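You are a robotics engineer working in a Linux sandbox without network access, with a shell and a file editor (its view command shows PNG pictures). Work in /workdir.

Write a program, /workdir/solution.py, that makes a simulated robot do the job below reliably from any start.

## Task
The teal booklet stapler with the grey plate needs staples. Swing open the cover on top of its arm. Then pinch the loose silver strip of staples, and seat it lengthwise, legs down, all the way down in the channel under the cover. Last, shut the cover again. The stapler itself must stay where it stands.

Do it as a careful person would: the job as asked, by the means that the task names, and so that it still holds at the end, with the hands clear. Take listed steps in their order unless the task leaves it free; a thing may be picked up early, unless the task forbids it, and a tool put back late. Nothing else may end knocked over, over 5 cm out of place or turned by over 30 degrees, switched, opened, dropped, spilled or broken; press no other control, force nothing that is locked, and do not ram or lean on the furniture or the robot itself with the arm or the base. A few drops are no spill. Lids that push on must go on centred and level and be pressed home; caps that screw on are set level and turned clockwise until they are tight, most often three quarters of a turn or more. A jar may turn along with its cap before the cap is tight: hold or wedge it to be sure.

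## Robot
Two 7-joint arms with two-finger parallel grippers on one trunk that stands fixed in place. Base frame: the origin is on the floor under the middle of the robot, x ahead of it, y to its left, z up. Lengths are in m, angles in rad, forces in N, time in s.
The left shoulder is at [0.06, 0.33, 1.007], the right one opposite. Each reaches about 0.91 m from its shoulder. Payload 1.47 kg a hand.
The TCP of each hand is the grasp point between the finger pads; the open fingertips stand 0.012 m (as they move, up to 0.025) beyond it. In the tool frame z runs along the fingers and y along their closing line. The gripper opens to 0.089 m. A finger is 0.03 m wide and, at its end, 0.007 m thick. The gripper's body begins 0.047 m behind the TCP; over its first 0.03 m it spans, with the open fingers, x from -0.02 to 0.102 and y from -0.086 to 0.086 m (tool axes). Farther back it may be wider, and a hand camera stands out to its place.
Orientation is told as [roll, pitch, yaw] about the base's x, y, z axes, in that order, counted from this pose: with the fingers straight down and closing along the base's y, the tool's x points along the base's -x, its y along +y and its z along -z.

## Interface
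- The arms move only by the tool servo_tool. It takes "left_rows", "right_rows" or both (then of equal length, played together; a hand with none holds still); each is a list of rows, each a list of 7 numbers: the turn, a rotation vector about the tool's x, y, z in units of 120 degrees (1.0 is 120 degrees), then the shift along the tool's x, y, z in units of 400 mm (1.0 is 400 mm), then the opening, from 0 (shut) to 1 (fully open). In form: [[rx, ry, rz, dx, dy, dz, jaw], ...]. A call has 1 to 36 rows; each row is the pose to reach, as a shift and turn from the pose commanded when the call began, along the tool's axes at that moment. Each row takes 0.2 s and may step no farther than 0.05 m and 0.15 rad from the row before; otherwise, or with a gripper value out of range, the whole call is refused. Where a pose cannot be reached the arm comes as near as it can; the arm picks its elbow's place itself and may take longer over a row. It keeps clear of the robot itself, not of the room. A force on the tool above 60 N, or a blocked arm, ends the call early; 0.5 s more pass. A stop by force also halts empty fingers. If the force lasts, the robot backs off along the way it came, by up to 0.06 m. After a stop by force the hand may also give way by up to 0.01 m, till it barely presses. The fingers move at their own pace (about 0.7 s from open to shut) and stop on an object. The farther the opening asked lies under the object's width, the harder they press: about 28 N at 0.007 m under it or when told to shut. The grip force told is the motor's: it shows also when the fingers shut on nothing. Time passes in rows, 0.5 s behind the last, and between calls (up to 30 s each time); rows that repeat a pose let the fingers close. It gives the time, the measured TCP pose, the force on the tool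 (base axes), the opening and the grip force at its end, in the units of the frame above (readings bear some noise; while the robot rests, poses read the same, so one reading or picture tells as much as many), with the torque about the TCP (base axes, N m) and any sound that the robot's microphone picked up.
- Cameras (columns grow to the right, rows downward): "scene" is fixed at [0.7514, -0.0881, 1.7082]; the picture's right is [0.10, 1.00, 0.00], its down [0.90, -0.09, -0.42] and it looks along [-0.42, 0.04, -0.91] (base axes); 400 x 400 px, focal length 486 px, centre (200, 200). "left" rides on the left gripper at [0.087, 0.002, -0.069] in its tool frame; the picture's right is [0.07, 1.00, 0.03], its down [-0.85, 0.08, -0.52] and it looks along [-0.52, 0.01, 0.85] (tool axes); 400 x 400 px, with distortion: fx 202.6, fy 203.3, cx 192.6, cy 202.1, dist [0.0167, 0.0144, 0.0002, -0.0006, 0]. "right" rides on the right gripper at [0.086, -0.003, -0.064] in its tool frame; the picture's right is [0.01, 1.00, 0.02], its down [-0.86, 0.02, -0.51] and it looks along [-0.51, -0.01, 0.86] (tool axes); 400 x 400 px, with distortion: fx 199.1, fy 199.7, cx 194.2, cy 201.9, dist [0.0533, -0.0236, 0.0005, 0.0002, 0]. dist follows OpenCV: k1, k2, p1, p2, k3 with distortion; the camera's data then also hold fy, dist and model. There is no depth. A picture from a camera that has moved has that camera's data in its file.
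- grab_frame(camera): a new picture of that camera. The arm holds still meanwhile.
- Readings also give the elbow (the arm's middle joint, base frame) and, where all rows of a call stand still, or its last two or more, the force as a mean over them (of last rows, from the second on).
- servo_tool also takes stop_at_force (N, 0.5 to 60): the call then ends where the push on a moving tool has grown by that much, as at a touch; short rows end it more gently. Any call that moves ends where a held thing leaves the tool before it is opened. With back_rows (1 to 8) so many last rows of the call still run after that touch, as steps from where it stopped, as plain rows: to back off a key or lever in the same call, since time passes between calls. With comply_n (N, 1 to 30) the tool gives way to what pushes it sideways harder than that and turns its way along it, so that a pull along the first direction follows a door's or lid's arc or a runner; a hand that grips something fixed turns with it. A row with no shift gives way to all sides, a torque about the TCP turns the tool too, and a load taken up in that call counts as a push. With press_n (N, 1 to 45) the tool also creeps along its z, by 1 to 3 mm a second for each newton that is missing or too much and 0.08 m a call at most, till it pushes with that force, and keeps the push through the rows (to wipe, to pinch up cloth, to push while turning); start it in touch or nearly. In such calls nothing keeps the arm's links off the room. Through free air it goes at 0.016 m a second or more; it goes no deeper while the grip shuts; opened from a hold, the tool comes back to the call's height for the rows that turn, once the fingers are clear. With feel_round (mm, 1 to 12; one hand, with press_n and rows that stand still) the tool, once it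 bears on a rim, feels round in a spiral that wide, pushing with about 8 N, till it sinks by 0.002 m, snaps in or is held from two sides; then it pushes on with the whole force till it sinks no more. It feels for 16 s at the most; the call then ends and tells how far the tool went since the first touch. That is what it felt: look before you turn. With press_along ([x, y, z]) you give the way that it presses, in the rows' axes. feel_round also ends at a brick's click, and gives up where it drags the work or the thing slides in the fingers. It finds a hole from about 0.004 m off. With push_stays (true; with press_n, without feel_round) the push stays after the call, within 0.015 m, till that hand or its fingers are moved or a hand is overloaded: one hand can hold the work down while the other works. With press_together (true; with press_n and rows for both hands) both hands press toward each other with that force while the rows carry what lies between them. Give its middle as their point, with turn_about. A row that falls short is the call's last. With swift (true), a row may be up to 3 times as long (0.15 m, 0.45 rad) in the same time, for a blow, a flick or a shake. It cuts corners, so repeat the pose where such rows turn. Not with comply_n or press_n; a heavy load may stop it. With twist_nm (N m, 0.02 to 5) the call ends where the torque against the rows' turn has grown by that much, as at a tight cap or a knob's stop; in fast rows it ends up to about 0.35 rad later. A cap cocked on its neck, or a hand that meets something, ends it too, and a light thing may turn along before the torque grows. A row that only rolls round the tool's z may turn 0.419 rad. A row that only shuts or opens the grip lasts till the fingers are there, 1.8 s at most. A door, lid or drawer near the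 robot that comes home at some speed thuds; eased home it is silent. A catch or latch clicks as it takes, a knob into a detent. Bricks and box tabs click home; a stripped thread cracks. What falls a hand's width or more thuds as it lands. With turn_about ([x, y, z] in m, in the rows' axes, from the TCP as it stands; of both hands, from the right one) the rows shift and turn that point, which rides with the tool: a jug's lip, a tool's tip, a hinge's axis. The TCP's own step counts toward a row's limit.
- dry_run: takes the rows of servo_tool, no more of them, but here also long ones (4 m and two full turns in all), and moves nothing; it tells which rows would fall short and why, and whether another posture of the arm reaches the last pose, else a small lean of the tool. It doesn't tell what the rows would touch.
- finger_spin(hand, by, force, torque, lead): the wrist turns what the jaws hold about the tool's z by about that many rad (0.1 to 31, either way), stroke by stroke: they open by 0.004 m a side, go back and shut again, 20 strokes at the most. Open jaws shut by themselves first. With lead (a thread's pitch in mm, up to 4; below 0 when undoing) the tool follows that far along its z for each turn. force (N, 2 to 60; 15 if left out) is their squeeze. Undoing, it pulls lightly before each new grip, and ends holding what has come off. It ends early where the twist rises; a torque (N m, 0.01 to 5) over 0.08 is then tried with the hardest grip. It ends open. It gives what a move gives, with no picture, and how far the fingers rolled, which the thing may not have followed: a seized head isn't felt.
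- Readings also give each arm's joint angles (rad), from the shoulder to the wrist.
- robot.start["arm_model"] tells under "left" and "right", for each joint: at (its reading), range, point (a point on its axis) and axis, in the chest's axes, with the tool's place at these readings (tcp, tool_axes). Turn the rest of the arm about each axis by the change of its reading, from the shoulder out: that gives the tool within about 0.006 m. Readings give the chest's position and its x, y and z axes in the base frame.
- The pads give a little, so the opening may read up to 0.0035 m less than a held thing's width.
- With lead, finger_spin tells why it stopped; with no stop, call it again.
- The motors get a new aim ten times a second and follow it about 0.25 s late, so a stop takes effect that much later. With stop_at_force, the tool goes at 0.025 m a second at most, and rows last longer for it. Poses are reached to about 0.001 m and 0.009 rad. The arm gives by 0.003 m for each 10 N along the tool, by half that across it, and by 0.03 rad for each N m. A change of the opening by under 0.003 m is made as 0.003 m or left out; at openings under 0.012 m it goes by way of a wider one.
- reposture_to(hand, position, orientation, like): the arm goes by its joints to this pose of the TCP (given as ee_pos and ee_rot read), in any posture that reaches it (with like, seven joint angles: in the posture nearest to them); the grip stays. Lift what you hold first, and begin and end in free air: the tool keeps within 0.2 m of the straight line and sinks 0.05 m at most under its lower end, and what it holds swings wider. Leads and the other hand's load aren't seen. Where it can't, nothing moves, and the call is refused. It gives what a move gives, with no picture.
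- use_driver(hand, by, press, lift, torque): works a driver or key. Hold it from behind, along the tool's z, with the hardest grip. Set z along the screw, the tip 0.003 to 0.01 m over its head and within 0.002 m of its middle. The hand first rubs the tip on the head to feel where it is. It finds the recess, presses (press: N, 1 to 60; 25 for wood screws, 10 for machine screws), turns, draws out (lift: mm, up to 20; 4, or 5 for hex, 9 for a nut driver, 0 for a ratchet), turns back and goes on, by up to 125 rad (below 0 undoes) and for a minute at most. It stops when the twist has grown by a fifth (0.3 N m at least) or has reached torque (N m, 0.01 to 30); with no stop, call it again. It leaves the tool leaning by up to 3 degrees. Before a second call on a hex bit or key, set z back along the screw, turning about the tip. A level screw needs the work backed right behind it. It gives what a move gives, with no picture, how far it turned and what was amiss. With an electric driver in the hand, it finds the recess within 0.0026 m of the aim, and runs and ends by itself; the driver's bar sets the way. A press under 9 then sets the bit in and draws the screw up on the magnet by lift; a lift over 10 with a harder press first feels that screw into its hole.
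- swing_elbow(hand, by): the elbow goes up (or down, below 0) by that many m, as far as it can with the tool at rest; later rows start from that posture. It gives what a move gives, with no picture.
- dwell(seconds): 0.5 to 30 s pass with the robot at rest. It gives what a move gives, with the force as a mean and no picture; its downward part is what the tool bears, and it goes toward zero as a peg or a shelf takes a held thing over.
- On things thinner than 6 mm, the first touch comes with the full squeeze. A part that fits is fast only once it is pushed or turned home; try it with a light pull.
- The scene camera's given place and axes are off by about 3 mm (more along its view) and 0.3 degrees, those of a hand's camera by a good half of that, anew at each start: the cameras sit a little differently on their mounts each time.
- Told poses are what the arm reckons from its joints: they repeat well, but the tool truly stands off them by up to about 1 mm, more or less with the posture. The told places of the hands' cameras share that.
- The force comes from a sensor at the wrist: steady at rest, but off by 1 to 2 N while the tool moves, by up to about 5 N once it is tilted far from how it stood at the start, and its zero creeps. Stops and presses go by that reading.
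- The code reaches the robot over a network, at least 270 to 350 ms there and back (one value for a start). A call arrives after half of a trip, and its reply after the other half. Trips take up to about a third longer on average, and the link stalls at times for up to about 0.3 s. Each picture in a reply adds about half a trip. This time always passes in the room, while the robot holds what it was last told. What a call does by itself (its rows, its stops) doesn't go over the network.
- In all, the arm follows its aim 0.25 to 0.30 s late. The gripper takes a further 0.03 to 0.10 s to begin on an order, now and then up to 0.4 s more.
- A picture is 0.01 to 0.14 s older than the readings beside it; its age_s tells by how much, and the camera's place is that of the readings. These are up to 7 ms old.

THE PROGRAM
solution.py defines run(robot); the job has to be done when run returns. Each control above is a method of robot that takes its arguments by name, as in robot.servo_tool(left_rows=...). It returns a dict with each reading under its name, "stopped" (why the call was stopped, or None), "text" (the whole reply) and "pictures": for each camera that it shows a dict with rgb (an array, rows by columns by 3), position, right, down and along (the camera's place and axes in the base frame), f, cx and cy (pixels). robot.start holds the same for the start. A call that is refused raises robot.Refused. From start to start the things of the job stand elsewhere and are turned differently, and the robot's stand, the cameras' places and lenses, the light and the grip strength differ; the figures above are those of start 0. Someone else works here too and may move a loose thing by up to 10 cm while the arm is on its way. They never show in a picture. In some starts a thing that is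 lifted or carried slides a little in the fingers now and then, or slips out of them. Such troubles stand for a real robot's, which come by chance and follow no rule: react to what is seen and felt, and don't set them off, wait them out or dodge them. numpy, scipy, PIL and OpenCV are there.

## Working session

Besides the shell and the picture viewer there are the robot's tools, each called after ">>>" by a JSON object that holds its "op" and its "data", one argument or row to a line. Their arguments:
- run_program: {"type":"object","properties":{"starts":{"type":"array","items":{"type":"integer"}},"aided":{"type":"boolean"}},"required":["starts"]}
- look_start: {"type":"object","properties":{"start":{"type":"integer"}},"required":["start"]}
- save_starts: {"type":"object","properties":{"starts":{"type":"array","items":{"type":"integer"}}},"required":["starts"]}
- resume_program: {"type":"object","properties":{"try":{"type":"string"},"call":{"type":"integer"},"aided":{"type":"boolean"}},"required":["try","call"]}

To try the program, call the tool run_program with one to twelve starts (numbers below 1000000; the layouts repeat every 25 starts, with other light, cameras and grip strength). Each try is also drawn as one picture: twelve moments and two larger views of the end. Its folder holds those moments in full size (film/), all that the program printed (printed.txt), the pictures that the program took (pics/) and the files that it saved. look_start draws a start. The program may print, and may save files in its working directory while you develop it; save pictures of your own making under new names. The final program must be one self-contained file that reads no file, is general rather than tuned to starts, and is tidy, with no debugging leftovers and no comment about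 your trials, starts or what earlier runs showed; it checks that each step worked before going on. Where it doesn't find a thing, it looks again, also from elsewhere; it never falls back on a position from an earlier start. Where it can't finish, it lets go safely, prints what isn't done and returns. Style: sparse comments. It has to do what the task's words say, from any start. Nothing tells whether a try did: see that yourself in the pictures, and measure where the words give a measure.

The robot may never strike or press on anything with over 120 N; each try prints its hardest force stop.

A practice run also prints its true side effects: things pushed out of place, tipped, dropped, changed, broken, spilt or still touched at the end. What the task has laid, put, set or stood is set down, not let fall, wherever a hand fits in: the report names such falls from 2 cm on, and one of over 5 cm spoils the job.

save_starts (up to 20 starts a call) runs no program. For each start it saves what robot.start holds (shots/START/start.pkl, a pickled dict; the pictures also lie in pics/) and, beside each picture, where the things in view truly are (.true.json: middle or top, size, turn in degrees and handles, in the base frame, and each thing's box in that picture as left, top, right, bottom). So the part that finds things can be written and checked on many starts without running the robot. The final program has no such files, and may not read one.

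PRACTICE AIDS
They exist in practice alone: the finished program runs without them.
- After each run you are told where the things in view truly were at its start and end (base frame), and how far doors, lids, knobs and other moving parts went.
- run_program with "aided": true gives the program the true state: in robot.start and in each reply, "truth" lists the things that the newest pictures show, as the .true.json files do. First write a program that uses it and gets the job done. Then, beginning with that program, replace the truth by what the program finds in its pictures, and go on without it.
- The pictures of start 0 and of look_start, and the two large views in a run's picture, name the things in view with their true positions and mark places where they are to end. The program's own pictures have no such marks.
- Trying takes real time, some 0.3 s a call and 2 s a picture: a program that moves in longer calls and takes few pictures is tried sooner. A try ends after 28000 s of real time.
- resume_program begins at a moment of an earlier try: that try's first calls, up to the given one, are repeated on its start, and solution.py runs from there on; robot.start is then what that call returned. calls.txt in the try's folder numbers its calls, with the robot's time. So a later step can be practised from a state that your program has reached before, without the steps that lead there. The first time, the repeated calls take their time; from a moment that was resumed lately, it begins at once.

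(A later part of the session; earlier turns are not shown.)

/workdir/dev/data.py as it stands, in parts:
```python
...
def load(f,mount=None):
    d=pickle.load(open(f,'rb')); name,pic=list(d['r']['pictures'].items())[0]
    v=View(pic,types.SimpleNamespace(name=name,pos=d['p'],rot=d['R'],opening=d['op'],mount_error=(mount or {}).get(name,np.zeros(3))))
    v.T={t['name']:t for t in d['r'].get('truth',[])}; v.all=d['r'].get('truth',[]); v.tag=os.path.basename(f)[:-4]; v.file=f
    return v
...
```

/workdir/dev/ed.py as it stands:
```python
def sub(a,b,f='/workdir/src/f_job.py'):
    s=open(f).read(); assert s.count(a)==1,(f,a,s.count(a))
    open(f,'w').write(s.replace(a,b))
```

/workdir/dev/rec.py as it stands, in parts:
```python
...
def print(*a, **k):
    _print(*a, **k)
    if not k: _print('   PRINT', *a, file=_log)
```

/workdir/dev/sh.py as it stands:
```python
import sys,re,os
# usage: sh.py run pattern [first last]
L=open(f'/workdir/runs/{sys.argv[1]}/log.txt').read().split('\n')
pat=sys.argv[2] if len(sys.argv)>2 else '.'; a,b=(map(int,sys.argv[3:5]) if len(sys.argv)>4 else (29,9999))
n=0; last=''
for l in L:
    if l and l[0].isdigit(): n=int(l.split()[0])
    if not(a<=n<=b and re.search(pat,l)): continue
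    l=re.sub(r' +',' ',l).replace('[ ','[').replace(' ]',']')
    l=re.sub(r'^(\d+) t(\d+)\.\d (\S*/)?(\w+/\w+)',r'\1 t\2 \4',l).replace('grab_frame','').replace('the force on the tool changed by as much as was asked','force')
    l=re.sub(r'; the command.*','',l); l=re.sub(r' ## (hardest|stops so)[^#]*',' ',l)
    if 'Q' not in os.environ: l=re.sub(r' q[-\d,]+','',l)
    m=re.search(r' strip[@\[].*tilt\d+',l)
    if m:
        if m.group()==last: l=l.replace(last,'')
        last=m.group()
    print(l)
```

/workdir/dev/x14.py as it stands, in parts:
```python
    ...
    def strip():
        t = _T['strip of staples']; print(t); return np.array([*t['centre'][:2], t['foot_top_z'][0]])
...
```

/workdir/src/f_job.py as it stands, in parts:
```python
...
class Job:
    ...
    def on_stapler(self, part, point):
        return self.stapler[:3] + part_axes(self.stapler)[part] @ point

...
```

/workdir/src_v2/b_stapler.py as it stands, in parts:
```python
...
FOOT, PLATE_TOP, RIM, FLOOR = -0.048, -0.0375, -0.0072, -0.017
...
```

```bash
cd /workdir && cat src/b_stapler.py src/d_strip.py; cat dev/rec.py dev/x21.py dev/x23.py; ls dev
```

```text
# ---------------------------------------------------------------- the stapler

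# Its frame has the origin on the cover's hinge and x toward the plate. The arm slopes up from there.
SLOPE = 11 * DEG
FOOT, PLATE_TOP, RIM, FLOOR = -0.048, -0.0375, -0.0072, -0.017
PLATE = (0.0875, 0.2475, -0.08, 0.08)
# Parts: what carries it, colour, low corner, high corner, radius of its edges.
PARTS = [
    ("base", "grey", (0.0875, -0.08, -0.0418), (0.2475, 0.08, PLATE_TOP), 0.001),
    ("base", "teal", (0.1106, -0.08, PLATE_TOP), (0.115, 0.08, -0.0313), 0.001),
    ("base", "teal", (-0.0125, -0.0222, -0.046), (0.0875, 0.0222, -0.038), 0.002),
    ("base", "teal", (-0.0097, 0.0176, -0.045), (0.0314, 0.0218, 0.0135), 0.001),
    ("base", "teal", (-0.0097, -0.0218, -0.045), (0.0314, -0.0176, 0.0135), 0.001),
    ("arm", "steel", (0.0, -0.012, -0.02), (0.145, 0.012, RIM), 0.001),
    ("cover", "teal", (0.0, -0.0155, -0.004), (0.155, 0.0155, 0.0065), 0.004),
]
ARM, COVER = 5, 6
# For each colour: the backgrounds that it stands out from, and the mix of red, green and blue that shows it.
CONTRASTS = {"teal": (["room", "grey"], [-1, 0.7, 0.3]), "grey": (["room"], [0, 0.1, 0.3]), "steel": ([], None)}


def part_axes(pose):
    """A pose is the hinge's x, y, z, the heading and the cover's angle."""
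    base = turn(Z, pose[3])
    return {"base": base, "arm": base @ turn(Y, -SLOPE), "cover": base @ turn(Y, -SLOPE - pose[4])}


def over_stapler(pose, xy, margin=0.0):
    """Which points lie over the plate, and which over the base or the arm."""
    x, y = np.moveaxis((xy - pose[:2]) @ turn(Z, pose[3])[:2, :2], -1, 0)
    plate = (x > PLATE[0] - margin) & (x < PLATE[1] + margin) & (abs(y) < PLATE[3] + margin)
    return plate, (x > -0.013 - margin) & (x < 0.155 + margin) & (abs(y) < 0.022 + margin)


def floor_level(pose, xy):
    """How high over the table the plate, its guide or the base stands at these points."""
    local = (xy - pose[:2]) @ turn(Z, pose[3])[:2, :2]
    return np.max([np.all((local > low[:2]) & (local < high[:2]), -1) * (high[2] - FOOT)
                   for carrier, _, low, high, _ in PARTS if carrier == "base"], 0)


def stapler_distance(pose, points):
    local = {carrier: (points - pose[:3]) @ axes for carrier, axes in part_axes(pose).items()}
    return np.min([np.linalg.norm(local[carrier] - np.clip(local[carrier], low, high), axis=-1)
                   for carrier, _, low, high, _ in PARTS], 0)


def first_hit(pose, eye, points):
    """The index of the part that each ray meets first, or -1."""
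    axes, depths = part_axes(pose), []
    for carrier, _, low, high, _ in PARTS:
        start, ray = (eye - pose[:3]) @ axes[carrier], unit(points - eye) @ axes[carrier] + 1e-12
        a, b = (low - start) / ray, (high - start) / ray
        enter, leave = np.minimum(a, b).max(-1), np.maximum(a, b).min(-1)
        depths.append(np.where((enter < leave) & (enter > 0), enter, np.inf))
    return np.where(np.isfinite(np.min(depths, 0)), np.argmin(depths, 0), -1)


def outline(pose, eye, index):
    """Points on a part's outline, with the edge's direction and its outward normal, in the carrier's axes."""
    carrier, _, low, high, radius = PARTS[index]
    low, high = np.add(low, radius), np.subtract(high, radius)
    eye = (eye - pose[:3]) @ part_axes(pose)[carrier]
    rows = [np.zeros((0, 3, 3))]
    for k, a, b in itertools.product(range(3), (-1, 1), (-1, 1)):
        i, j = (k + 1) % 3, (k + 2) % 3
        ticks = np.arange(low[k] + 0.004, high[k] - 0.003, 0.003)
        points = np.zeros((len(ticks), 3))
        points[:, k], points[:, i], points[:, j] = ticks, (high if a > 0 else low)[i], (high if b > 0 else low)[j]
        if len(ticks):
            normal = unit(np.cross(np.eye(3)[k], points[0] - eye))
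            normal *= np.sign(a * normal[i] + b * normal[j])
            if a * normal[i] > 0 and b * normal[j] > 0:
                rows.append(np.stack(np.broadcast_arrays(points + radius * normal, np.eye(3)[k], normal), 1))
    return np.concatenate(rows)


def find_edges(view, points, along, outward, weights, reach):
    """Look across each edge for the steepest fall of a colour mix: pixel found, normal, strength."""
    uv = view.project(points)
    tangent = unit(view.project(points + 1e-4 * along) - uv)
    normal = tangent[:, ::-1] * [1, -1]
    normal *= np.sign(np.sum(normal * (view.project(points + 1e-4 * outward) - uv), 1))[:, None]
    offsets = np.arange(-reach - 2, reach + 2.1, 0.5)
    line = uv[:, None] + offsets[:, None] * normal[:, None]
    rgb = np.mean([sample(view.rgb, line + s * tangent[:, None]) for s in (-1.2, 0, 1.2)], 0)
    fall = -ndimage.gaussian_filter1d(rgb @ weights, 1.5, axis=1, order=1, mode="nearest") * 2
    best = np.argmax((fall * (1 - 0.5 * (offsets / reach) ** 2))[:, 4:-4], 1) + 4
    before, peak, after = (fall[np.arange(len(uv)), best + s] for s in (-1, 0, 1))
    shift = offsets[best] + 0.25 * (after - before) / np.maximum(2 * peak - before - after, 1e-6)
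    good = (sample(view.clear, line).min(1) > 0.99) & (peak >= before) & (peak >= after)
    return uv + np.clip(shift, -reach, reach)[:, None] * normal, normal, np.where(good, peak, 0.0)


def match_outline(view, pose, reach):
    """Pair the visible outline of each part with edges in the picture."""
    axes, matches = part_axes(pose), []
    colours = np.array([part[1] for part in PARTS] + ["room"])
    for index, (carrier, colour, _, _, radius) in enumerate(PARTS):
        local = outline(pose, view.origin, index)
        points, along, outward = np.moveaxis(local @ axes[carrier].T, 1, 0)
        points = points + pose[:3]
        pixel = np.linalg.norm(points - view.origin, axis=1, keepdims=True) / view.focal[0]
        backgrounds, weights = CONTRASTS[colour]
        keep = (first_hit(pose, view.origin, points - 0.0012 * outward) == index) & view.colours(points)[1]
        for gap in (0.3, 1.5, 3.0):
            beyond = points + (0.42 * radius + gap * pixel) * outward
            keep &= np.isin(colours[first_hit(pose, view.origin, beyond)], backgrounds)
        if keep.any():
            found = find_edges(view, points[keep], along[keep], outward[keep], weights, reach)
            matches.append((view, index, local[keep, 0], *found))
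    return matches


def edge_errors(pose, matches):
    axes = part_axes(pose)
    return np.concatenate([np.sum((view.project(pose[:3] + local @ axes[PARTS[index][0]].T) - uv) * normal, 1)
                           for view, index, local, uv, normal, _ in matches])


def fit_stapler(views, guess, slack, reaches=(7, 5, 3, 2.5)):
    """Fit the model's outline to the pictures. Returns the pose and the share of the outline that agrees."""
    pose, agreement = np.array(guess, float), 0.0
    for reach in reaches:
        matches = [match for view in views for match in match_outline(view, pose, reach)]
        if not matches:
            return pose, 0.0
        trust = np.clip(np.concatenate([match[-1] for match in matches]) / 6 - 0.3, 0, 1)
        for width in np.array([1.0, 0.5, 0.3, 0.2, 0.2]) * reach:
            errors = edge_errors(pose, matches)
            slopes = np.stack([edge_errors(pose + step, matches) - errors for step in 1e-5 * np.eye(5)], 1) / 1e-5
            weighted = slopes.T * (trust * (abs(errors) < 50) / (1 + (errors / width) ** 2) ** 2) / 10
            prior = np.diag(1 / np.square(slack))
            pose -= np.linalg.solve(weighted @ slopes + prior, weighted @ errors + prior @ (pose - guess))
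        agreement = np.mean((trust > 0) & (abs(edge_errors(pose, matches)) < 1.5))
    return pose, agreement


def tealness(rgb):
    red, green, blue = np.moveaxis(chroma(rgb), -1, 0)
    return np.clip(np.minimum.reduce([green - red, blue - red + 0.1, green - blue + 0.3]) / 0.15, 0, 1)


def cover_angle(views, pose):
    """The angle at which the cover lies over the most teal."""
    spots = np.array(list(itertools.product(np.linspace(0.05, 0.152, 18), (-0.012, 0, 0.012), (-0.004, 0.004))))
    angles, scores = np.arange(0, 102) * DEG, []
    for angle in angles:
        points = pose[:3] + spots @ part_axes([*pose[:4], angle])["cover"].T
        values = np.concatenate([tealness(rgb[seen]) for rgb, seen in (view.colours(points) for view in views)])
        scores.append((values.sum() + 10) / (len(values) + 20))
    return angles[np.argmax(ndimage.gaussian_filter1d(scores, 1.0, mode="nearest"))]


def mount_offset(views):
    """How far the camera sits from its told place (tool axes), judged by where it sees its own finger pads."""
    view = copy.copy(views[0])
    view.rgb, view.clear = np.mean([v.rgb for v in views], 0), np.ones_like(view.clear)
    gap, tip = view.opening / 2, tip_length(view.opening)
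    edges = [((-0.01, gap, tip - 0.0015), (0.01, gap, tip - 0.0015), (0, -1, 1)),
             ((-0.0145, gap, tip - 0.022), (-0.0145, gap, tip - 0.005), (-1, -1, 0)),
             ((0.015, gap + 0.0075, tip - 0.009), (0.015, gap + 0.0075, tip - 0.003), (1, 1, 0)),
             ((0.0145, gap + 0.0035, tip - 0.001), (0.0145, gap + 0.0055, tip - 0.001), (1, 0, 1))]
    local = np.array([np.array([point, unit(np.subtract(end, start)), outward]) * [1, side, 1]
                      for start, end, outward in edges for side in (1, -1) for point in np.linspace(start, end, 8)])
    points, along, outward = np.moveaxis(local @ view.tool.T, 1, 0)
    uv, normal, strength = find_edges(view, view.tcp + points, along, outward, [-0.3, -0.4, -0.3], 8)

    def errors(offset):
        miss = np.sum((view.project(view.tcp + points - view.tool @ offset) - uv) * normal, 1)
        return np.r_[miss * np.clip(strength / 8, 0, 1), offset / 0.002]

    return optimize.least_squares(errors, np.zeros(3), loss="soft_l1", x_scale=0.001).x


# ---------------------------------------------------------------- the strip of staples

LENGTH, WIDTH, HEIGHT = 0.052, 0.013, 0.006
LEGS_DOWN, ON_SIDE, LEGS_UP = "legs down", "on its side", "legs up"
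Strip = collections.namedtuple("Strip", "score foot yaw lie", defaults=[0.0, LEGS_DOWN])


def footprint(strip):
    spots = np.array(list(itertools.product(np.linspace(-0.027, 0.027, 19), (-0.007, 0.007))))
    return strip.foot[:2] + spots @ turn(Z, strip.yaw)[:2, :2].T


def best_places(rate, grid, z, count):
    """The places and headings that a function of the heading rates best."""
    yaws = np.arange(0, 180, 4) * DEG
    best, heading = np.full(grid.xy.shape[:2], -1.0), np.zeros(grid.xy.shape[:2])
    for yaw in yaws:
        score = rate(yaw)
        heading[score > best] = yaw
        best = np.maximum(best, score)
    found = []
    for _ in range(count):
        cell = np.unravel_index(np.argmax(best), best.shape)
        found.append(Strip(best[cell], np.array([*grid.xy[cell], z]), heading[cell]))
        best[np.linalg.norm(grid.xy - grid.xy[cell], axis=-1) < 0.05] = -1
    return found


def patch_means(image, patches, yaw, step):
    image = image.astype(np.float32)
    return np.array([cv2.filter2D(image, -1, patch_kernel([(*patch, 1)], yaw, step)) for patch in patches])


def strips_from_afar(views, table, stapler, count=4):
    """Small grey bars on bare wood, the likeliest first."""
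    grid = Grid((0.33, -0.55), (0.88, 0.6), 0.002)
    rgb, seen = top_views(views, grid.at(table.z + HEIGHT))
    grey, off = (masked_median(np.array(a), seen) for a in zip(*map(table.greyness, views, rgb)))
    silver = np.clip(np.minimum(grey, 2.6 - grey) - 2 * np.maximum(off - 0.45, 0), -0.2, 1)
    silver[np.any(over_stapler(stapler, grid.xy, 0.003), 0)] = -1
    strange = np.minimum(np.maximum(grey, off - 0.3), 1.5)
    a, b = LENGTH / 2, WIDTH / 2
    inner = [(0.002 - a, 0, -0.0045, 0.0045), (0, a - 0.002, -0.0045, 0.0045)]
    outer = [(-a, a, b + 0.002, b + 0.008), (-a, a, -b - 0.008, -b - 0.002),
             (a + 0.002, a + 0.01, -b, b), (-a - 0.01, -a - 0.002, -b, b)]

    def rate(yaw):
        around = patch_means(strange, outer, yaw, grid.step)
        return patch_means(silver, inner, yaw, grid.step).min(0) - 0.5 * around.max(0) - 0.5 * around.mean(0)

    return best_places(rate, grid, table.z, count)


def strip_outline(view, table, stapler, grid, z, size, allowed):
    """The plain patch that is edged all round like the top of the strip, lying at level z."""
    rgb, seen = view.colours(grid.at(z + size[1]))
    looks = np.log(rgb + 12) + 2 * chroma(rgb)
    slopes = np.stack([ndimage.gaussian_filter(looks, (0.9, 0.9, 0), order) for order in ((1, 0, 0), (0, 1, 0))], -1)
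    hidden = np.isin(first_hit(stapler, view.origin, grid.at(z + size[1])), [ARM, COVER])
    seen = ndimage.binary_erosion(seen & ~hidden, iterations=3)
    busy = np.where(seen, np.tanh(np.linalg.norm(slopes, axis=(-1, -2)) / 0.1), 0.7)
    grey, off = table.greyness(view, rgb)
    a, b, rim = LENGTH / 2, size[0] / 2, 0.0008
    core = [(0.004 - a, a - 0.004, -max(b - 0.0035, rim), max(b - 0.0035, rim))]
    sides = [(x0, x1, y - rim, y + rim) for y in (-b, b) for x0, x1 in ((0.001 - a, 0), (0, a - 0.001))]
    ends = [(x - rim, x + rim, 0.001 - b, b - 0.001) for x in (-a, a)]
    beside = [(-a, a, y - 0.002, y + 0.002) for y in (-b - 0.005, b + 0.005)]
    by_the_guide = (grid.xy - stapler[:2]) @ turn(Z, stapler[3])[:2, 0] < 0.13

    def rate(yaw):
        along, across = np.moveaxis(np.linalg.norm(slopes @ turn(Z, yaw)[:2, :2], axis=-2), -1, 0)
        edges = np.concatenate([patch_means(np.where(seen, np.tanh((p - q) / 0.05), 0.3), patches, yaw, grid.step)
                                for p, q, patches in ((across, along, sides), (along, across, ends))])
        score = 0.5 * edges.min(0) + 0.5 * edges.mean(0) - 0.5 * patch_means(busy, core, yaw, grid.step)[0]
        score -= patch_means(np.clip(np.maximum(off - 0.7, grey - 2.2), 0, 0.5), core, yaw, grid.step)[0]
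        if z == table.z:
            inside, *around = patch_means(grey, core + beside, yaw, grid.step)
            score -= np.clip(0.35 - inside + np.min(around, 0), 0, 0.3)
        else:
            # On the plate the strip's edges are faint, and those of the guide pass for them.
            score = 2.5 * score - 0.25 - 0.7 * by_the_guide * (abs(np.cos(yaw - stapler[3])) < 0.3)
        return np.where(allowed, score, -1)

    return best_places(rate, grid, z, 1)[0]


def top_colours(view, strip, height, spots):
    """The colours at spots (along, across) of the strip's top."""
    rgb, seen = view.colours(strip.foot + height * Z + spots @ turn(Z, strip.yaw)[:, :2].T)
    return np.log(rgb + 12) + 2 * chroma(rgb), seen


def sharpen(view, strip, size):
    """Shift and turn the outline until the steps of colour across it are greatest."""
    a, b = LENGTH / 2, size[0] / 2
    edges = [((x - 0.005, y), (x + 0.005, y), (0, 1)) for x in (-0.018, -0.006, 0.006, 0.018) for y in (-b, b)]
    edges += [((x, 0.001 - b), (x, b - 0.001), (1, 0)) for x in (-a, a)]
    spots = np.array([[np.linspace(start, end, 12) + np.multiply(across, gap) for start, end, across in edges]
                      for gap in (-0.0006, 0.0006)])

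    def moved(change):
        return strip._replace(foot=strip.foot + [change[0], change[1], 0], yaw=strip.yaw + change[2] / a)

    def blur(change):
        looks, seen = top_colours(view, moved(change), size[1], spots)
        steps = ((looks[0] - looks[1]) * seen.all(0)[..., None]).mean(1)
        return -np.sqrt(np.linalg.norm(steps, axis=-1) + 0.02).sum()

    simplex = np.vstack([np.zeros(3), 0.0005 * np.eye(3)])
    return moved(optimize.fmin(blur, simplex[0], initial_simplex=simplex, xtol=2e-5, ftol=1e-3, disp=False))


def groove(view, strip, side):
    """How plainly a dark line runs just inside one side of the strip, as it does when the legs point up."""
    edge, span = np.abs(side) @ [[LENGTH / 2, 0.004], [WIDTH / 2, 0.018]]
    spots = np.linspace(edge - 0.007, edge, 29)[:, None, None] * side + np.linspace(-span, span, 15)[:, None] * side[::-1]
    profile = top_colours(view, strip, HEIGHT, spots)[0].mean((1, 2))
    return np.max(np.minimum(np.maximum.accumulate(profile), np.maximum.accumulate(profile[::-1])[::-1]) - profile)


def strip_from_near(view, table, stapler, centre, radius):
    """The best match within a radius: flat or on its side, on the table or on the plate."""
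    grid = Grid(centre[:2] - radius - 0.035, centre[:2] + radius + 0.035, 0.001)
    plate, base = over_stapler(stapler, grid.xy)
    near = (np.linalg.norm(grid.xy - centre[:2], axis=-1) < radius) & ~base
    floors = [(table.z, near & ~plate), (table.z + PLATE_TOP - FOOT, near & over_stapler(stapler, grid.xy, -0.003)[0])]
    sizes = {LEGS_DOWN: (WIDTH, HEIGHT), ON_SIDE: (HEIGHT, WIDTH)}
    found = [strip_outline(view, table, stapler, grid, z, size, allowed)._replace(lie=lie)
             for z, allowed in floors if allowed.any() for lie, size in sizes.items()]
    strip = max(found + [Strip(-1.0, centre)], key=lambda strip: strip.score)
    return sharpen(view, strip, sizes[strip.lie])


# ================= dev only
import pickle, sys, time, traceback
np.set_printoptions(suppress=True, precision=4, linewidth=200)
_T = {}
_log = None
def L(*a): print(*a, file=_log); _log.flush()
def _true_pose():
    T = _T
    if 'stapler cover' not in T: return None
    c = T['stapler cover']; piv = np.array(c['pivot']); a = np.radians(c['now'])
    if 'yaw0' not in T:
        pts = [np.array(T[k][f]).reshape(-1)[:2] - piv[:2] for k, f in (('stapler arm', 'handles'), ('booklet stapler', 'centre'), ('stapler magazine', 'top')) if k in T]
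        if a < 0.6: pts.append(np.array(c['handles'][0][:2]) - piv[:2])
        if not pts: return None
        d = sum(p * np.linalg.norm(p) for p in pts)
    return np.array([*piv, np.arctan2(d[1], d[0]), a])
class Rec:
    def __init__(s, robot): s.r = robot; s.start = robot.start; s.Refused = robot.Refused; s.n = 0; s.t = 0
    def __getattr__(s, k):
        def call(**kw):
            r = getattr(s.r, k)(**kw); s.n += 1
            new = {t['name']: t for t in r.get('truth', [])}; _T.update(new)
            who = '/'.join(f.name for f in traceback.extract_stack() if f.name in Job.__dict__ or f.name in ('touch', 'push', 'grip', 'settle', 'relax', 'unwind'))
            s.t = r.get('time', s.t); line = '%d t%.1f %s' % (s.n, s.t, who)
            for h in ('left', 'right'):
                if h + '_rows' in kw and k == 'servo_tool':
                    line += ' %s%d p%s f%s op%.4f' % (h[0], len(kw[h + '_rows']), np.round(np.array(r[h + '_ee_pos']) * 1000, 1), np.array(r[h + '_wrist_force']), r[h + '_opening'])
                    line += ' q' + ','.join('%.0f' % a for a in np.degrees(r[h + '_joint angles']))
            if k != 'servo_tool': line += ' ' + k
            if 'hand' in kw: line += ' q' + ','.join('%.0f' % a for a in np.degrees(r[kw['hand'] + '_joint angles']))
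            tp = _true_pose()
            if tp is not None:
                if 'stapler cover' in new: line += ' cov%.0f' % _T['stapler cover']['now']
                if 'stapler arm' in new and _T['stapler arm']['now']: line += ' arm%.0f' % _T['stapler arm']['now']
                if 'strip of staples' in new:
                    t = _T['strip of staples']; q = (t['centre'] - tp[:3]) @ part_axes(tp)['arm'] * 1000
                    line += ' strip%s yaw%.0f tilt%.0f' % (('@%s' % np.int32(np.round(q))) if abs(q[1]) < 20 and q[0] < 170 else np.int32(np.array(t['centre']) * 1000), t['yaw'], t['tilt'])
            line += ''.join(' ## ' + l[:200] for l in r['text'].split('\n') if (k == 'servo_tool' or 'short' in l) and not l.startswith(('time', 'left_', 'right_', 'chest', 'left joints', 'right joints')))
            L(line); s.last = r
            return r
        return call
_look = Hand.look
def look(self):
    v = _look(self)
    pickle.dump(dict(r=self.robot.last, p=self.pos, R=self.rot, op=self.opening, mount=self.mount_error), open('v%03d.pkl' % self.robot.n, 'wb'))
    return v
Hand.look = look
_fit = fit_stapler
def fit_stapler(views, guess, *a, **k):
    p, ag = _fit(views, guess, *a, **k); tp = _true_pose(); K = [1e3, 1e3, 1e3, 57.3, 57.3]
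    L('   fit', np.round(p * K, 1), 'd', np.round((p - guess) * K, 1), 'ag %.2f' % ag, '' if tp is None else 'err %s' % np.round((p - tp) * K, 1))
    return p, ag
_near = strip_from_near
def strip_from_near(*a):
    s = _near(*a); L('   near r%.2f' % a[4], '%.2f' % s.score, np.round(s.foot * 1000, 1), round(s.yaw / DEG), *s[3:]); return s
_afar = strips_from_afar
def strips_from_afar(*a):
    S = _afar(*a); L('   afar', [('%.2f' % s.score, np.round(s.foot * 1000).tolist(), round(s.yaw / DEG)) for s in S])
    pickle.dump(dict(table={k: v for k, v in a[1].__dict__.items() if k != 'grid'}, stapler=a[2]), open('table.pkl', 'wb')); return S
_run = run
def run(robot):
    global _log
    _log = open('log.txt', 'w')
    _run(Rec(robot))
_hollow = groove
def groove(*a):
    h = _hollow(*a); L('   groove %.3f' % h, a[2]); return h
_lift = Job.lift_strip
def lift_strip(self, g):
    L('   grasp', g.hand.name, 'merit %.2f' % g.merit, 'heading', round(wrap(g.heading) / DEG), 'lean', round(g.lean / DEG), 'chan %.2f' % self.channel_ease(g.hand, g.lean)); _lift(self, g)
Job.lift_strip = lift_strip
_of = Job.over_floor
def over_floor(self, h):
    z = _of(self, h); L('   over_floor %.1f' % (1000 * z)); return z
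Job.over_floor = over_floor
_feel = Job.feel_cover
def feel_cover(self, h):
    z = _feel(self, h); L('   proud %.1f' % (1000 * z)); return z
Job.feel_cover = feel_cover
_travel = Job.travel
def _tr(self, h, p, r):
    _travel(self, h, p, r)
    L('   arrived', h.name, 'slew %.0f' % (h.slew() / DEG), 'room %.0f' % (1000 * self.room(h, h.pos, h.rot, h.width, [h.slew()])), 'off', np.round(1000 * (h.pos - h.aim), 1))
Job.travel = _tr
_print = print
def print(*a, **k):
    _print(*a, **k)
    if not k: _print('   PRINT', *a, file=_log)
# emulated slip over the stapler, then views with truth, then normal recovery
_lay = Job.lay_in
_done = []
def lay_in(self, g):
    h = g.hand
    if not _done:
        _done.append(1)
        rng = np.random.default_rng(int(abs(self.stapler[0]) * 1e7))
        x, y, dyaw = rng.uniform(0.07, 0.2), h.side * rng.uniform(0.035, 0.09), rng.uniform(-0.2, 0.7) * h.side
        pos, rot = self.channel_pose(h, g.lean, 0.026)
        rot = turn(Z, dyaw) @ rot
        self.travel(h, self.on_stapler('base', (x, y, 0.03)) - rot @ pad_corner(LENGTH), rot)
        h.grip(ASTRIDE); h.grip(LENGTH - 0.005); print('drop at %.0f %.0f %.0f' % (1000 * x, 1000 * y, dyaw / DEG))
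    _lay(self, g)
Job.lay_in = lay_in
_oc = Job.open_cover
def open_cover(self):
    self.catch_is_stiff = True; _oc(self)
Job.open_cover = open_cover
all_left.png
all_right.png
all_scene.png
base.py
cal.py
crop.py
data.py
ease.py
ease2.py
ease3.py
ed.py
ex1.py
ex10.py
ex11.py
ex12.py
ex13.py
ex14.py
ex15.py
ex16.py
ex17.py
ex18.py
ex19.py
ex2.py
ex20.py
ex21.py
ex22.py
ex23.py
ex24.py
ex25.py
ex26.py
ex27.py
ex28.py
ex29.py
ex3.py
ex4.py
ex5.py
ex6.py
ex7.py
ex8.py
ex9.py
fk.py
forces.py
geo.py
h1.py
h2.py
h3.py
h4.py
h5.py
head.py
hollow.pkl
lay.py
layouts.png
m.png
mid.py
mont.py
mounts.pkl
p1.py
p2.py
pk.py
plan.py
post.py
post2.py
rec.py
res.py
res2.py
sh.py
show.py
sum.py
summ.py
summ2.py
t1.py
t2.py
t3.py
t4.py
t5.py
t6.py
t7.py
t8.py
x1.py
x10.py
x11.py
x12.py
x13.py
x14.py
x15.py
x16.py
x17.py
x18.py
x19.py
x2.py
x20.py
x21.py
x22.py
x23.py
x3.py
x4.py
x5.py
x6.py
x7.py
x8.py
x9.py
```

```bash
cd /workdir && ls runs | tail -30; cat > dev/ex30.py <<'E'
import pickle, sys, glob, numpy as np, cv2
ims=[]
for d in sorted(glob.glob('/workdir/runs/105_*')+glob.glob('/workdir/runs/099_*')):
    try: T=pickle.load(open(d+'/table.pkl','rb'))
    except Exception as e: print(d,e); continue
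    w=T['table']['wooden'].astype(np.uint8)*255
    im=cv2.cvtColor(cv2.resize(w,None,fx=3,fy=3,interpolation=0),cv2.COLOR_GRAY2BGR)
    s=T['stapler']
    cv2.circle(im,(int((s[1]+.65)*300),int((s[0]-.25)*300)),4,(0,0,255),-1)
    cv2.putText(im,d.split('/')[-1],(5,15),0,.5,(0,255,0))
    ims.append(im)
while len(ims)%4: ims.append(ims[0]*0)
cv2.imwrite('/workdir/dev/m.png',np.vstack([np.hstack(ims[i:i+4]) for i in range(0,len(ims),4)]))
E
python dev/ex30.py
```

```text
099_start305
099_start307
099_start311
099_start312
099_start313
099_start315
099_start318
099_start321
100_start307
101_start14
101_start16
101_start2
101_start21
101_start23
101_start24
101_start3
101_start307
101_start311
101_start312
102_start21
103_start9
104_start300
105_start15
105_start16
105_start17
105_start23
105_start3
105_start307
105_start8
105_start9
```

View /workdir/dev/m.png

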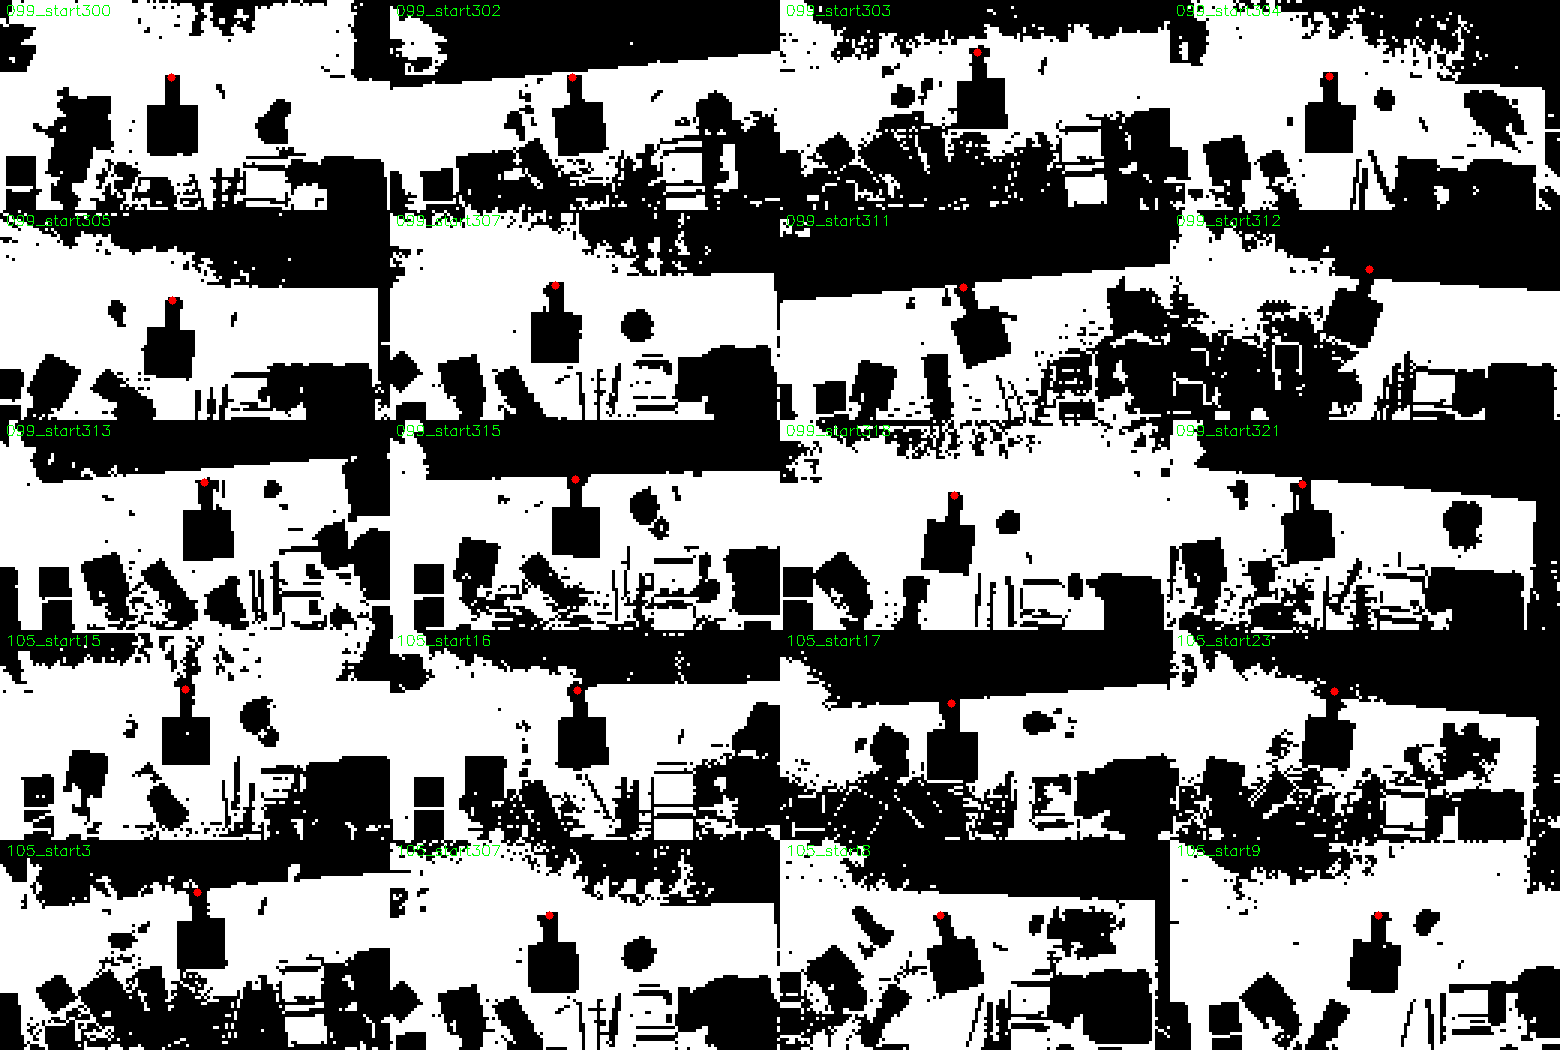

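```bash
cd /workdir/dev && cat ed.py && python - <<'E'
from ed import sub
sub('''    def slides(self, strip):
''','''    def far_from_edge(self, place, strip):
        """The table is sure only ahead of where the stapler's heel or the strip lies on it."""
        return any(x >= 0.12 * abs(y) for x, y, _ in place - [self.stapler[:3] + 0.04 * X, strip.foot])

    def slides(self, strip):
''','f_job')
sub('''            if np.any(levels > levels[0]):
''','''            if np.any(levels > levels[0]) or not self.far_from_edge(strip.foot + shift, strip):
''','f_job')
sub('''        feet = [self.on_stapler("base", (x, y, FOOT)) for x in (0.03, 0.09, 0.15) for y in (-0.2, -0.14, 0.14, 0.2, 0.26)]
''','''        feet = [self.on_stapler("base", (x, y, FOOT)) for x in (0.06, 0.1, 0.15) for y in (-0.2, -0.14, 0.14, 0.2, 0.26)]
''','f_job')
sub('''        for foot in feet + [strip.foot]:
''','''        for foot in [foot for foot in feet if self.far_from_edge(foot, strip)] + [strip.foot]:
''','f_job')
E
cd .. && grep -n "far_from_edge" src/f_job.py; python dev/sh.py 105_start17 'PRINT|##' | cut -c1-330 | head -30
```

```text
def sub(a,b,f='/workdir/src/f_job.py'):
    s=open(f).read(); assert s.count(a)==1,(f,a,s.count(a))
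    open(f,'w').write(s.replace(a,b))
40 t63 hold_plate/touch r13 p[689.4 -107.9 828.2] f[0.2 -0.1 0.6] op0.0000 cov-0 strip[774 -47 795] yaw103 tilt0 ## stopped in row 12 (right hand): force
57 t86 pry_catch/settle l5 p[646.9 -47.9 856.2] f[-0.5 0.3 0.7] op0.0000 cov0 ## the left forearm leant on something, up to 23 N ## stopped in row 5 (left hand): the arm was blocked (hand on something outside)
 PRINT Could not open the cover: stopped in row 5 (left hand): the arm was blocked (hand on something outside)
58 t89.0 withdraw l3 p[626.3 -27.5 862.8] f[-0.3 -0.8 1.9] op0.0000 cov-0 ## the left forearm leant on something, up to 7 N 
60 t94 withdraw/park l17 p[625.5 -27.8 1190.3] f[-0.1 -0.4 1.5] op0.0000 cov-0 
62 t101.1 withdraw r3 p[689.2 -107.7 858.5] f[0.1 0.1 -0.1] op0.0000 cov-0 
64 t104 park/travel r10 p[608.5 -136.2 1140.6] f[0.2 0. -0.1] op0.0000 cov-0 
66 t107 park/travel r10 p[434.1 -333.2 1168.5] f[0.2 -0.4 -0.2] op0.0000 cov-0 
68 t109 park/travel r5 p[359.9 -419.8 1169.4] f[0.1 -0.3 -0.3] op0.0000 cov-0 
69 t112 find_things/survey l6 p[399.9 211.2 1171.7] f[-0.4 -0.5 0.1] op0.0888 r6 p[399.7 -210. 1169.8] f[0.2 -0.2 0.2] op0.0884 cov-0 
70 t115 find_things/survey l4 p[361. 349.7 1181.3] f[-0.9 -0.5 0.8] op0.0888 r4 p[359.5 -70. 1179.9] f[0. -0.5 -0.2] op0.0884 cov-0 
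73 t118 find_things/survey l4 p[360.2 211.1 1180.9] f[-0.7 -0.9 0.3] op0.0888 r4 p[360.3 -209.2 1179.7] f[0.2 -0.3 -0.2] op0.0884 cov-0 
76 t121 find_things/survey l4 p[360.5 70.6 1180.9] f[-0.5 -0.7 1.] op0.0888 r4 p[359.9 -349.6 1180.3] f[0.1 -0.4 0.2] op0.0884 cov-0 
79 t124 find_things/survey l3 p[459.4 70. 1181.7] f[-0.6 -0.2 0.4] op0.0888 r3 p[459.4 -349.3 1179.9] f[-0.1 -0.3 -0.1] op0.0884 cov-0 
82 t128 find_things/survey l4 p[460.7 209.2 1181.9] f[-0.9 0. 0.3] op0.0888 r4 p[460.1 -210.6 1180.2] f[0. -0.6 -0.2] op0.0884 cov-0 
85 t131 find_things/survey l4 p[460.8 350.2 1181.5] f[-0.4 -0.2 0.2] op0.0888 r4 p[460. -70.3 1179.2] f[0.2 -0.5 -0.2] op0.0884 cov-0 
88 t134 find_things/survey l3 p[560. 350. 1181.2] f[-0.5 0.1 0.5] op0.0888 r3 p[559.5 -69.5 1180.2] f[0.2 -0.2 -0.3] op0.0884 cov-0 
91 t138 find_things/survey l4 p[560.9 211.7 1181.3] f[-0.8 -0.5 0.6] op0.0888 r4 p[560.1 -208.8 1179.6] f[0.2 -0.3 -0.1] op0.0884 cov-0 
94 t141 find_things/survey l4 p[560. 70.6 1181.4] f[-0.5 -0.3 0.8] op0.0888 r4 p[560.1 -349.5 1180.] f[0.1 -0.5 -0.2] op0.0884 cov-0 
99 t156 park/travel l10 p[432. 295.7 1180.9] f[-0.3 -0.2 0.6] op0.0888 cov-0 
101 t159 park/travel l6 p[360.9 420.7 1170.4] f[-0.2 0.4 0.5] op0.0888 cov-0 
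103 t163 hold_plate/travel r10 p[615. -134.6 1125.2] f[-0.2 0. 0.2] op0.0000 cov-0 
105 t166 hold_plate/travel r7 p[691.5 -107.6 932.4] f[0. -0.4 -0.1] op0.0000 cov-0 
108 t169 hold_plate/travel r5 p[689.3 -108.3 844.7] f[-0.2 -0.1 -0.5] op0.0000 cov-0 
109 t172 hold_plate/touch r13 p[690. -108.1 828.] f[0. 0. 0.6] op0.0000 cov-0 ## stopped in row 12 (right hand): force
111 t176 pry_catch/travel l10 p[457.7 253.8 1170.7] f[-0.2 -0.3 0.8] op0.0000 cov-0 
113 t180 pry_catch/travel l10 p[565.6 69.6 1170.3] f[-0.2 -0.1 1.4] op0.0000 cov-0 
115 t182 pry_catch/travel l2 p[587.2 33.7 1169.3] f[0.3 -0.1 1.8] op0.0000 cov-0 
117 t184 pry_catch/travel l2 p[608.5 -3.7 1170.2] f[0.3 -0.2 2.] op0.0000 cov-0 
119 t185 pry_catch/travel l2 p[619.7 -21.4 1141.9] f[0.6 0.1 2.1] op0.0000 cov-0 Traceback (most recent call last):
  File "<stdin>", line 2, in <module>
  File "/workdir/dev/ed.py", line 2, in sub
    s=open(f).read(); assert s.count(a)==1,(f,a,s.count(a))
      ~~~~^^^
FileNotFoundError: [Errno 2] No such file or directory: 'f_job'
```

```bash
cd /workdir/dev && python - <<'E'
from ed import sub
sub('''    def slides(self, strip):
''','''    def far_from_edge(self, place, strip):
        """The table is sure only ahead of where the stapler's heel or the strip lies on it."""
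        return any(x >= 0.12 * abs(y) for x, y, _ in place - [self.stapler[:3] + 0.04 * X, strip.foot])

    def slides(self, strip):
''')
sub('''            if np.any(levels > levels[0]):
''','''            if np.any(levels > levels[0]) or not self.far_from_edge(strip.foot + shift, strip):
''')
sub('''        feet = [self.on_stapler("base", (x, y, FOOT)) for x in (0.03, 0.09, 0.15) for y in (-0.2, -0.14, 0.14, 0.2, 0.26)]
''','''        feet = [self.on_stapler("base", (x, y, FOOT)) for x in (0.06, 0.1, 0.15) for y in (-0.2, -0.14, 0.14, 0.2, 0.26)]
''')
sub('''        for foot in feet + [strip.foot]:
''','''        for foot in [foot for foot in feet if self.far_from_edge(foot, strip)] + [strip.foot]:
''')
E
cd .. && grep -n "far_from_edge" src/f_job.py; grep -E 'PRINT|leant|stopped|short|meet' runs/105_start17/log.txt | cut -c1-400 | head -30
```

```text
367:    def far_from_edge(self, place, strip):
377:            if np.any(levels > levels[0]) or not self.far_from_edge(strip.foot + shift, strip):
471:        for foot in [foot for foot in feet if self.far_from_edge(foot, strip)] + [strip.foot]:
40 t63.2 open_cover/open_cover/pry_catch/hold_plate/touch r13 p[ 689.4 -107.9  828.2] f[ 0.2 -0.1  0.6] op0.0000 q27,48,-12,70,10,63,31 cov-0 strip[774 -47 795] yaw103 tilt0 ## stopped in row 12 (right hand): the force on the tool changed by as much as was asked; the commanded pose now lies on the row's line, as far along as the tool got
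57 t86.7 open_cover/open_cover/pry_catch/settle l5 p[646.9 -47.9 856.2] f[-0.5  0.3  0.7] op0.0000 q169,-66,-131,112,-14,-48,-69 cov0 strip[774 -47 795] yaw103 tilt0 ## the left forearm leant on something, up to 23 N ## stops so far: 1 ## stopped in row 5 (left hand): the arm was blocked (hand on something outside); the commanded pose is now the measured one
   PRINT Could not open the cover: stopped in row 5 (left hand): the arm was blocked (hand on something outside); the commanded pose is now the measured one.
58 t89.0 withdraw l3 p[626.3 -27.5 862.8] f[-0.3 -0.8  1.9] op0.0000 q166,-63,-131,119,-15,-50,-69 cov-0 strip[774 -47 795] yaw103 tilt0 ## the left forearm leant on something, up to 7 N ## stops so far: 1
109 t172.7 open_cover/open_cover/pry_catch/hold_plate/touch r13 p[ 690.  -108.1  828. ] f[0.  0.  0.6] op0.0000 q27,48,-12,70,10,63,31 cov-0 strip[774 -47 795] yaw103 tilt0 ## stops so far: 1 ## stopped in row 12 (right hand): the force on the tool changed by as much as was asked; the commanded pose now lies on the row's line, as far along as the tool got
133 t201.3 open_cover/open_cover/pry_catch/touch l13 p[647.3 -49.4 855.4] f[ 0.1 -0.5  0.9] op0.0000 q74,49,-49,111,162,51,-164 cov0 strip[774 -47 795] yaw103 tilt0 ## stops so far: 1 ## stopped in row 7 (left hand): the force on the tool changed by as much as was asked; the commanded pose now lies on the row's line, as far along as the tool got
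171 t259.2 open_cover/open_cover/swing_up/hold_plate/touch r13 p[ 690.1 -115.2  829.3] f[-0.3 -0.1  1.2] op0.0000 q21,44,-9,78,25,57,17 cov2 strip[774 -47 795] yaw103 tilt0 ## stops so far: 1 ## stopped in row 11 (right hand): the force on the tool changed by as much as was asked; the commanded pose now lies on the row's line, as far along as the tool got
177 t268.7 open_cover/open_cover/swing_up/travel dry_run cov2 strip[774 -47 795] yaw103 tilt0 ## left hand would fall short: row 5, 6, 7, 8, 9 (row 5: the arm would meet the other arm; short by 0.02 m and 0.0 rad; another posture of the arm reaches the last pose)
   PRINT Could not open the cover: the arm does not reach.
230 t350.4 open_cover/open_cover/swing_up/hold_plate/touch r13 p[ 689.9 -115.1  829.4] f[-0.1 -0.6  0.9] op0.0000 q13,44,2,79,16,54,22 cov2 strip[774 -47 795] yaw103 tilt0 ## stops so far: 1 ## stopped in row 11 (right hand): the force on the tool changed by as much as was asked; the commanded pose now lies on the row's line, as far along as the tool got
235 t358.9 open_cover/open_cover/swing_up/travel dry_run cov2 strip[774 -47 795] yaw103 tilt0 ## left hand would fall short: row 5, 6, 7, 8, 9 (row 5: the arm would meet the other arm; short by 0.009 m and 0.0 rad; another posture of the arm reaches the last pose)
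   PRINT Could not open the cover: the arm does not reach.
288 t440.4 open_cover/open_cover/swing_up/hold_plate/touch r13 p[ 690.2 -115.3  829.3] f[-0.3 -0.7  1.2] op0.0000 q6,44,12,79,8,54,26 cov2 strip[774 -47 795] yaw103 tilt0 ## stops so far: 1 ## stopped in row 10 (right hand): the force on the tool changed by as much as was asked; the commanded pose now lies on the row's line, as far along as the tool got
334 t521.1 seat_strip/carry/lift_strip/lift_strip/touch r19 p[771.9 -46.7 816.8] f[ 0.1 -1.1  0.3] op0.0640 q21,51,1,81,-23,15,29 cov98 strip[774 -47 795] yaw103 tilt0 ## stops so far: 1 ## stopped in row 12 (right hand): the force on the tool changed by as much as was asked; the commanded pose now lies on the row's line, as far along as the tool got
   PRINT drop at 127 -74 -33
   PRINT The strip slipped from the fingers.
350 t548.0 seat_strip/lies_in_channel/touch r28 p[600.4 -84.1 873.4] f[ 0.1 -1.2  1.1] op0.0000 q1,25,16,108,40,44,-102 cov98 strip[ 648 -196  795] yaw30 tilt0 ## stops so far: 1 ## stopped in row 28 (right hand): the force on the tool changed by as much as was asked; the commanded pose now lies on the row's line, as far along as the tool got
354 t560.4 seat_strip/lies_in_channel/touch r28 p[548.8 -82.7 863.2] f[-0.6 -1.5  1.4] op0.0000 q0,18,18,120,46,40,-107 cov98 strip[ 648 -196  795] yaw30 tilt0 ## stops so far: 1 ## stopped in row 28 (right hand): the force on the tool changed by as much as was asked; the commanded pose now lies on the row's line, as far along as the tool got
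380 t620.1 seat_strip/reach_strip/slide_out/touch l31 p[ 662.4 -186.5  826.8] f[ 0.7 -0.7  1.4] op0.0000 q44,57,-7,67,38,27,-49 cov98 strip[ 648 -196  795] yaw30 tilt0 ## stops so far: 1 ## stopped in row 23 (left hand): the force on the tool changed by as much as was asked; the commanded pose now lies on the row's line, as far along as the tool got
384 t626.3 seat_strip/reach_strip/slide_out/touch l23 p[ 703.  -187.7  826.7] f[ 0.3 -0.9  1.6] op0.0000 q40,67,-8,49,35,35,-44 cov98 strip[ 688 -198  795] yaw30 tilt0 ## stops so far: 1 ## stopped in row 3 (left hand): the force on the tool changed by as much as was asked; the commanded pose now lies on the row's line, as far along as the tool got
411 t669.4 seat_strip/carry/lift_strip/lift_strip/touch r19 p[ 686.9 -194.9  817.2] f[ 0.4 -1.4  0.5] op0.0640 q29,41,-10,90,-38,51,107 cov98 strip[ 687 -197  795] yaw30 tilt0 ## stops so far: 1 ## stopped in row 12 (right hand): the force on the tool changed by as much as was asked; the commanded pose now lies on the row's line, as far along as the tool got
424 t690.0 seat_strip/carry/lay_in/lay_in/touch r23 p[587.8 -82.2 870.6] f[-0.2 -1.   1. ] op0.0520 q-48,49,70,120,-31,24,-59 cov98 strip@[ 97  -1 -14] yaw178 tilt11 ## stops so far: 1 ## stopped in row 19 (right hand): the force on the tool changed by as much as was asked; the commanded pose now lies on the row's line, as far along as the tool got
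442 t724.1 shut_cover/feel_cover/feel_cover/touch r18 p[628.1 -79.7 908.4] f[-0.4 -1.2  1.4] op0.0000 q-1,20,28,114,-59,27,74 cov2 strip@[ 29  -1 -14] yaw178 tilt11 ## stops so far: 1 ## stopped in row 8 (right hand): the force on the tool changed by as much as was asked; the commanded pose now lies on the row's line, as far along as the tool got
446 t734.1 shut_cover/feel_cover/feel_cover/touch r18 p[628.1 -79.3 902.6] f[-0.2 -1.3  0.5] op0.0000 q0,20,27,114,-60,27,75 cov-0 strip@[ 29  -1 -14] yaw179 tilt11 ## stops so far: 1 ## stopped in row 11 (right hand): the force on the tool changed by as much as was asked; the commanded pose now lies on the row's line, as far along as the tool got
   PRINT The stapler is loaded and shut.
```

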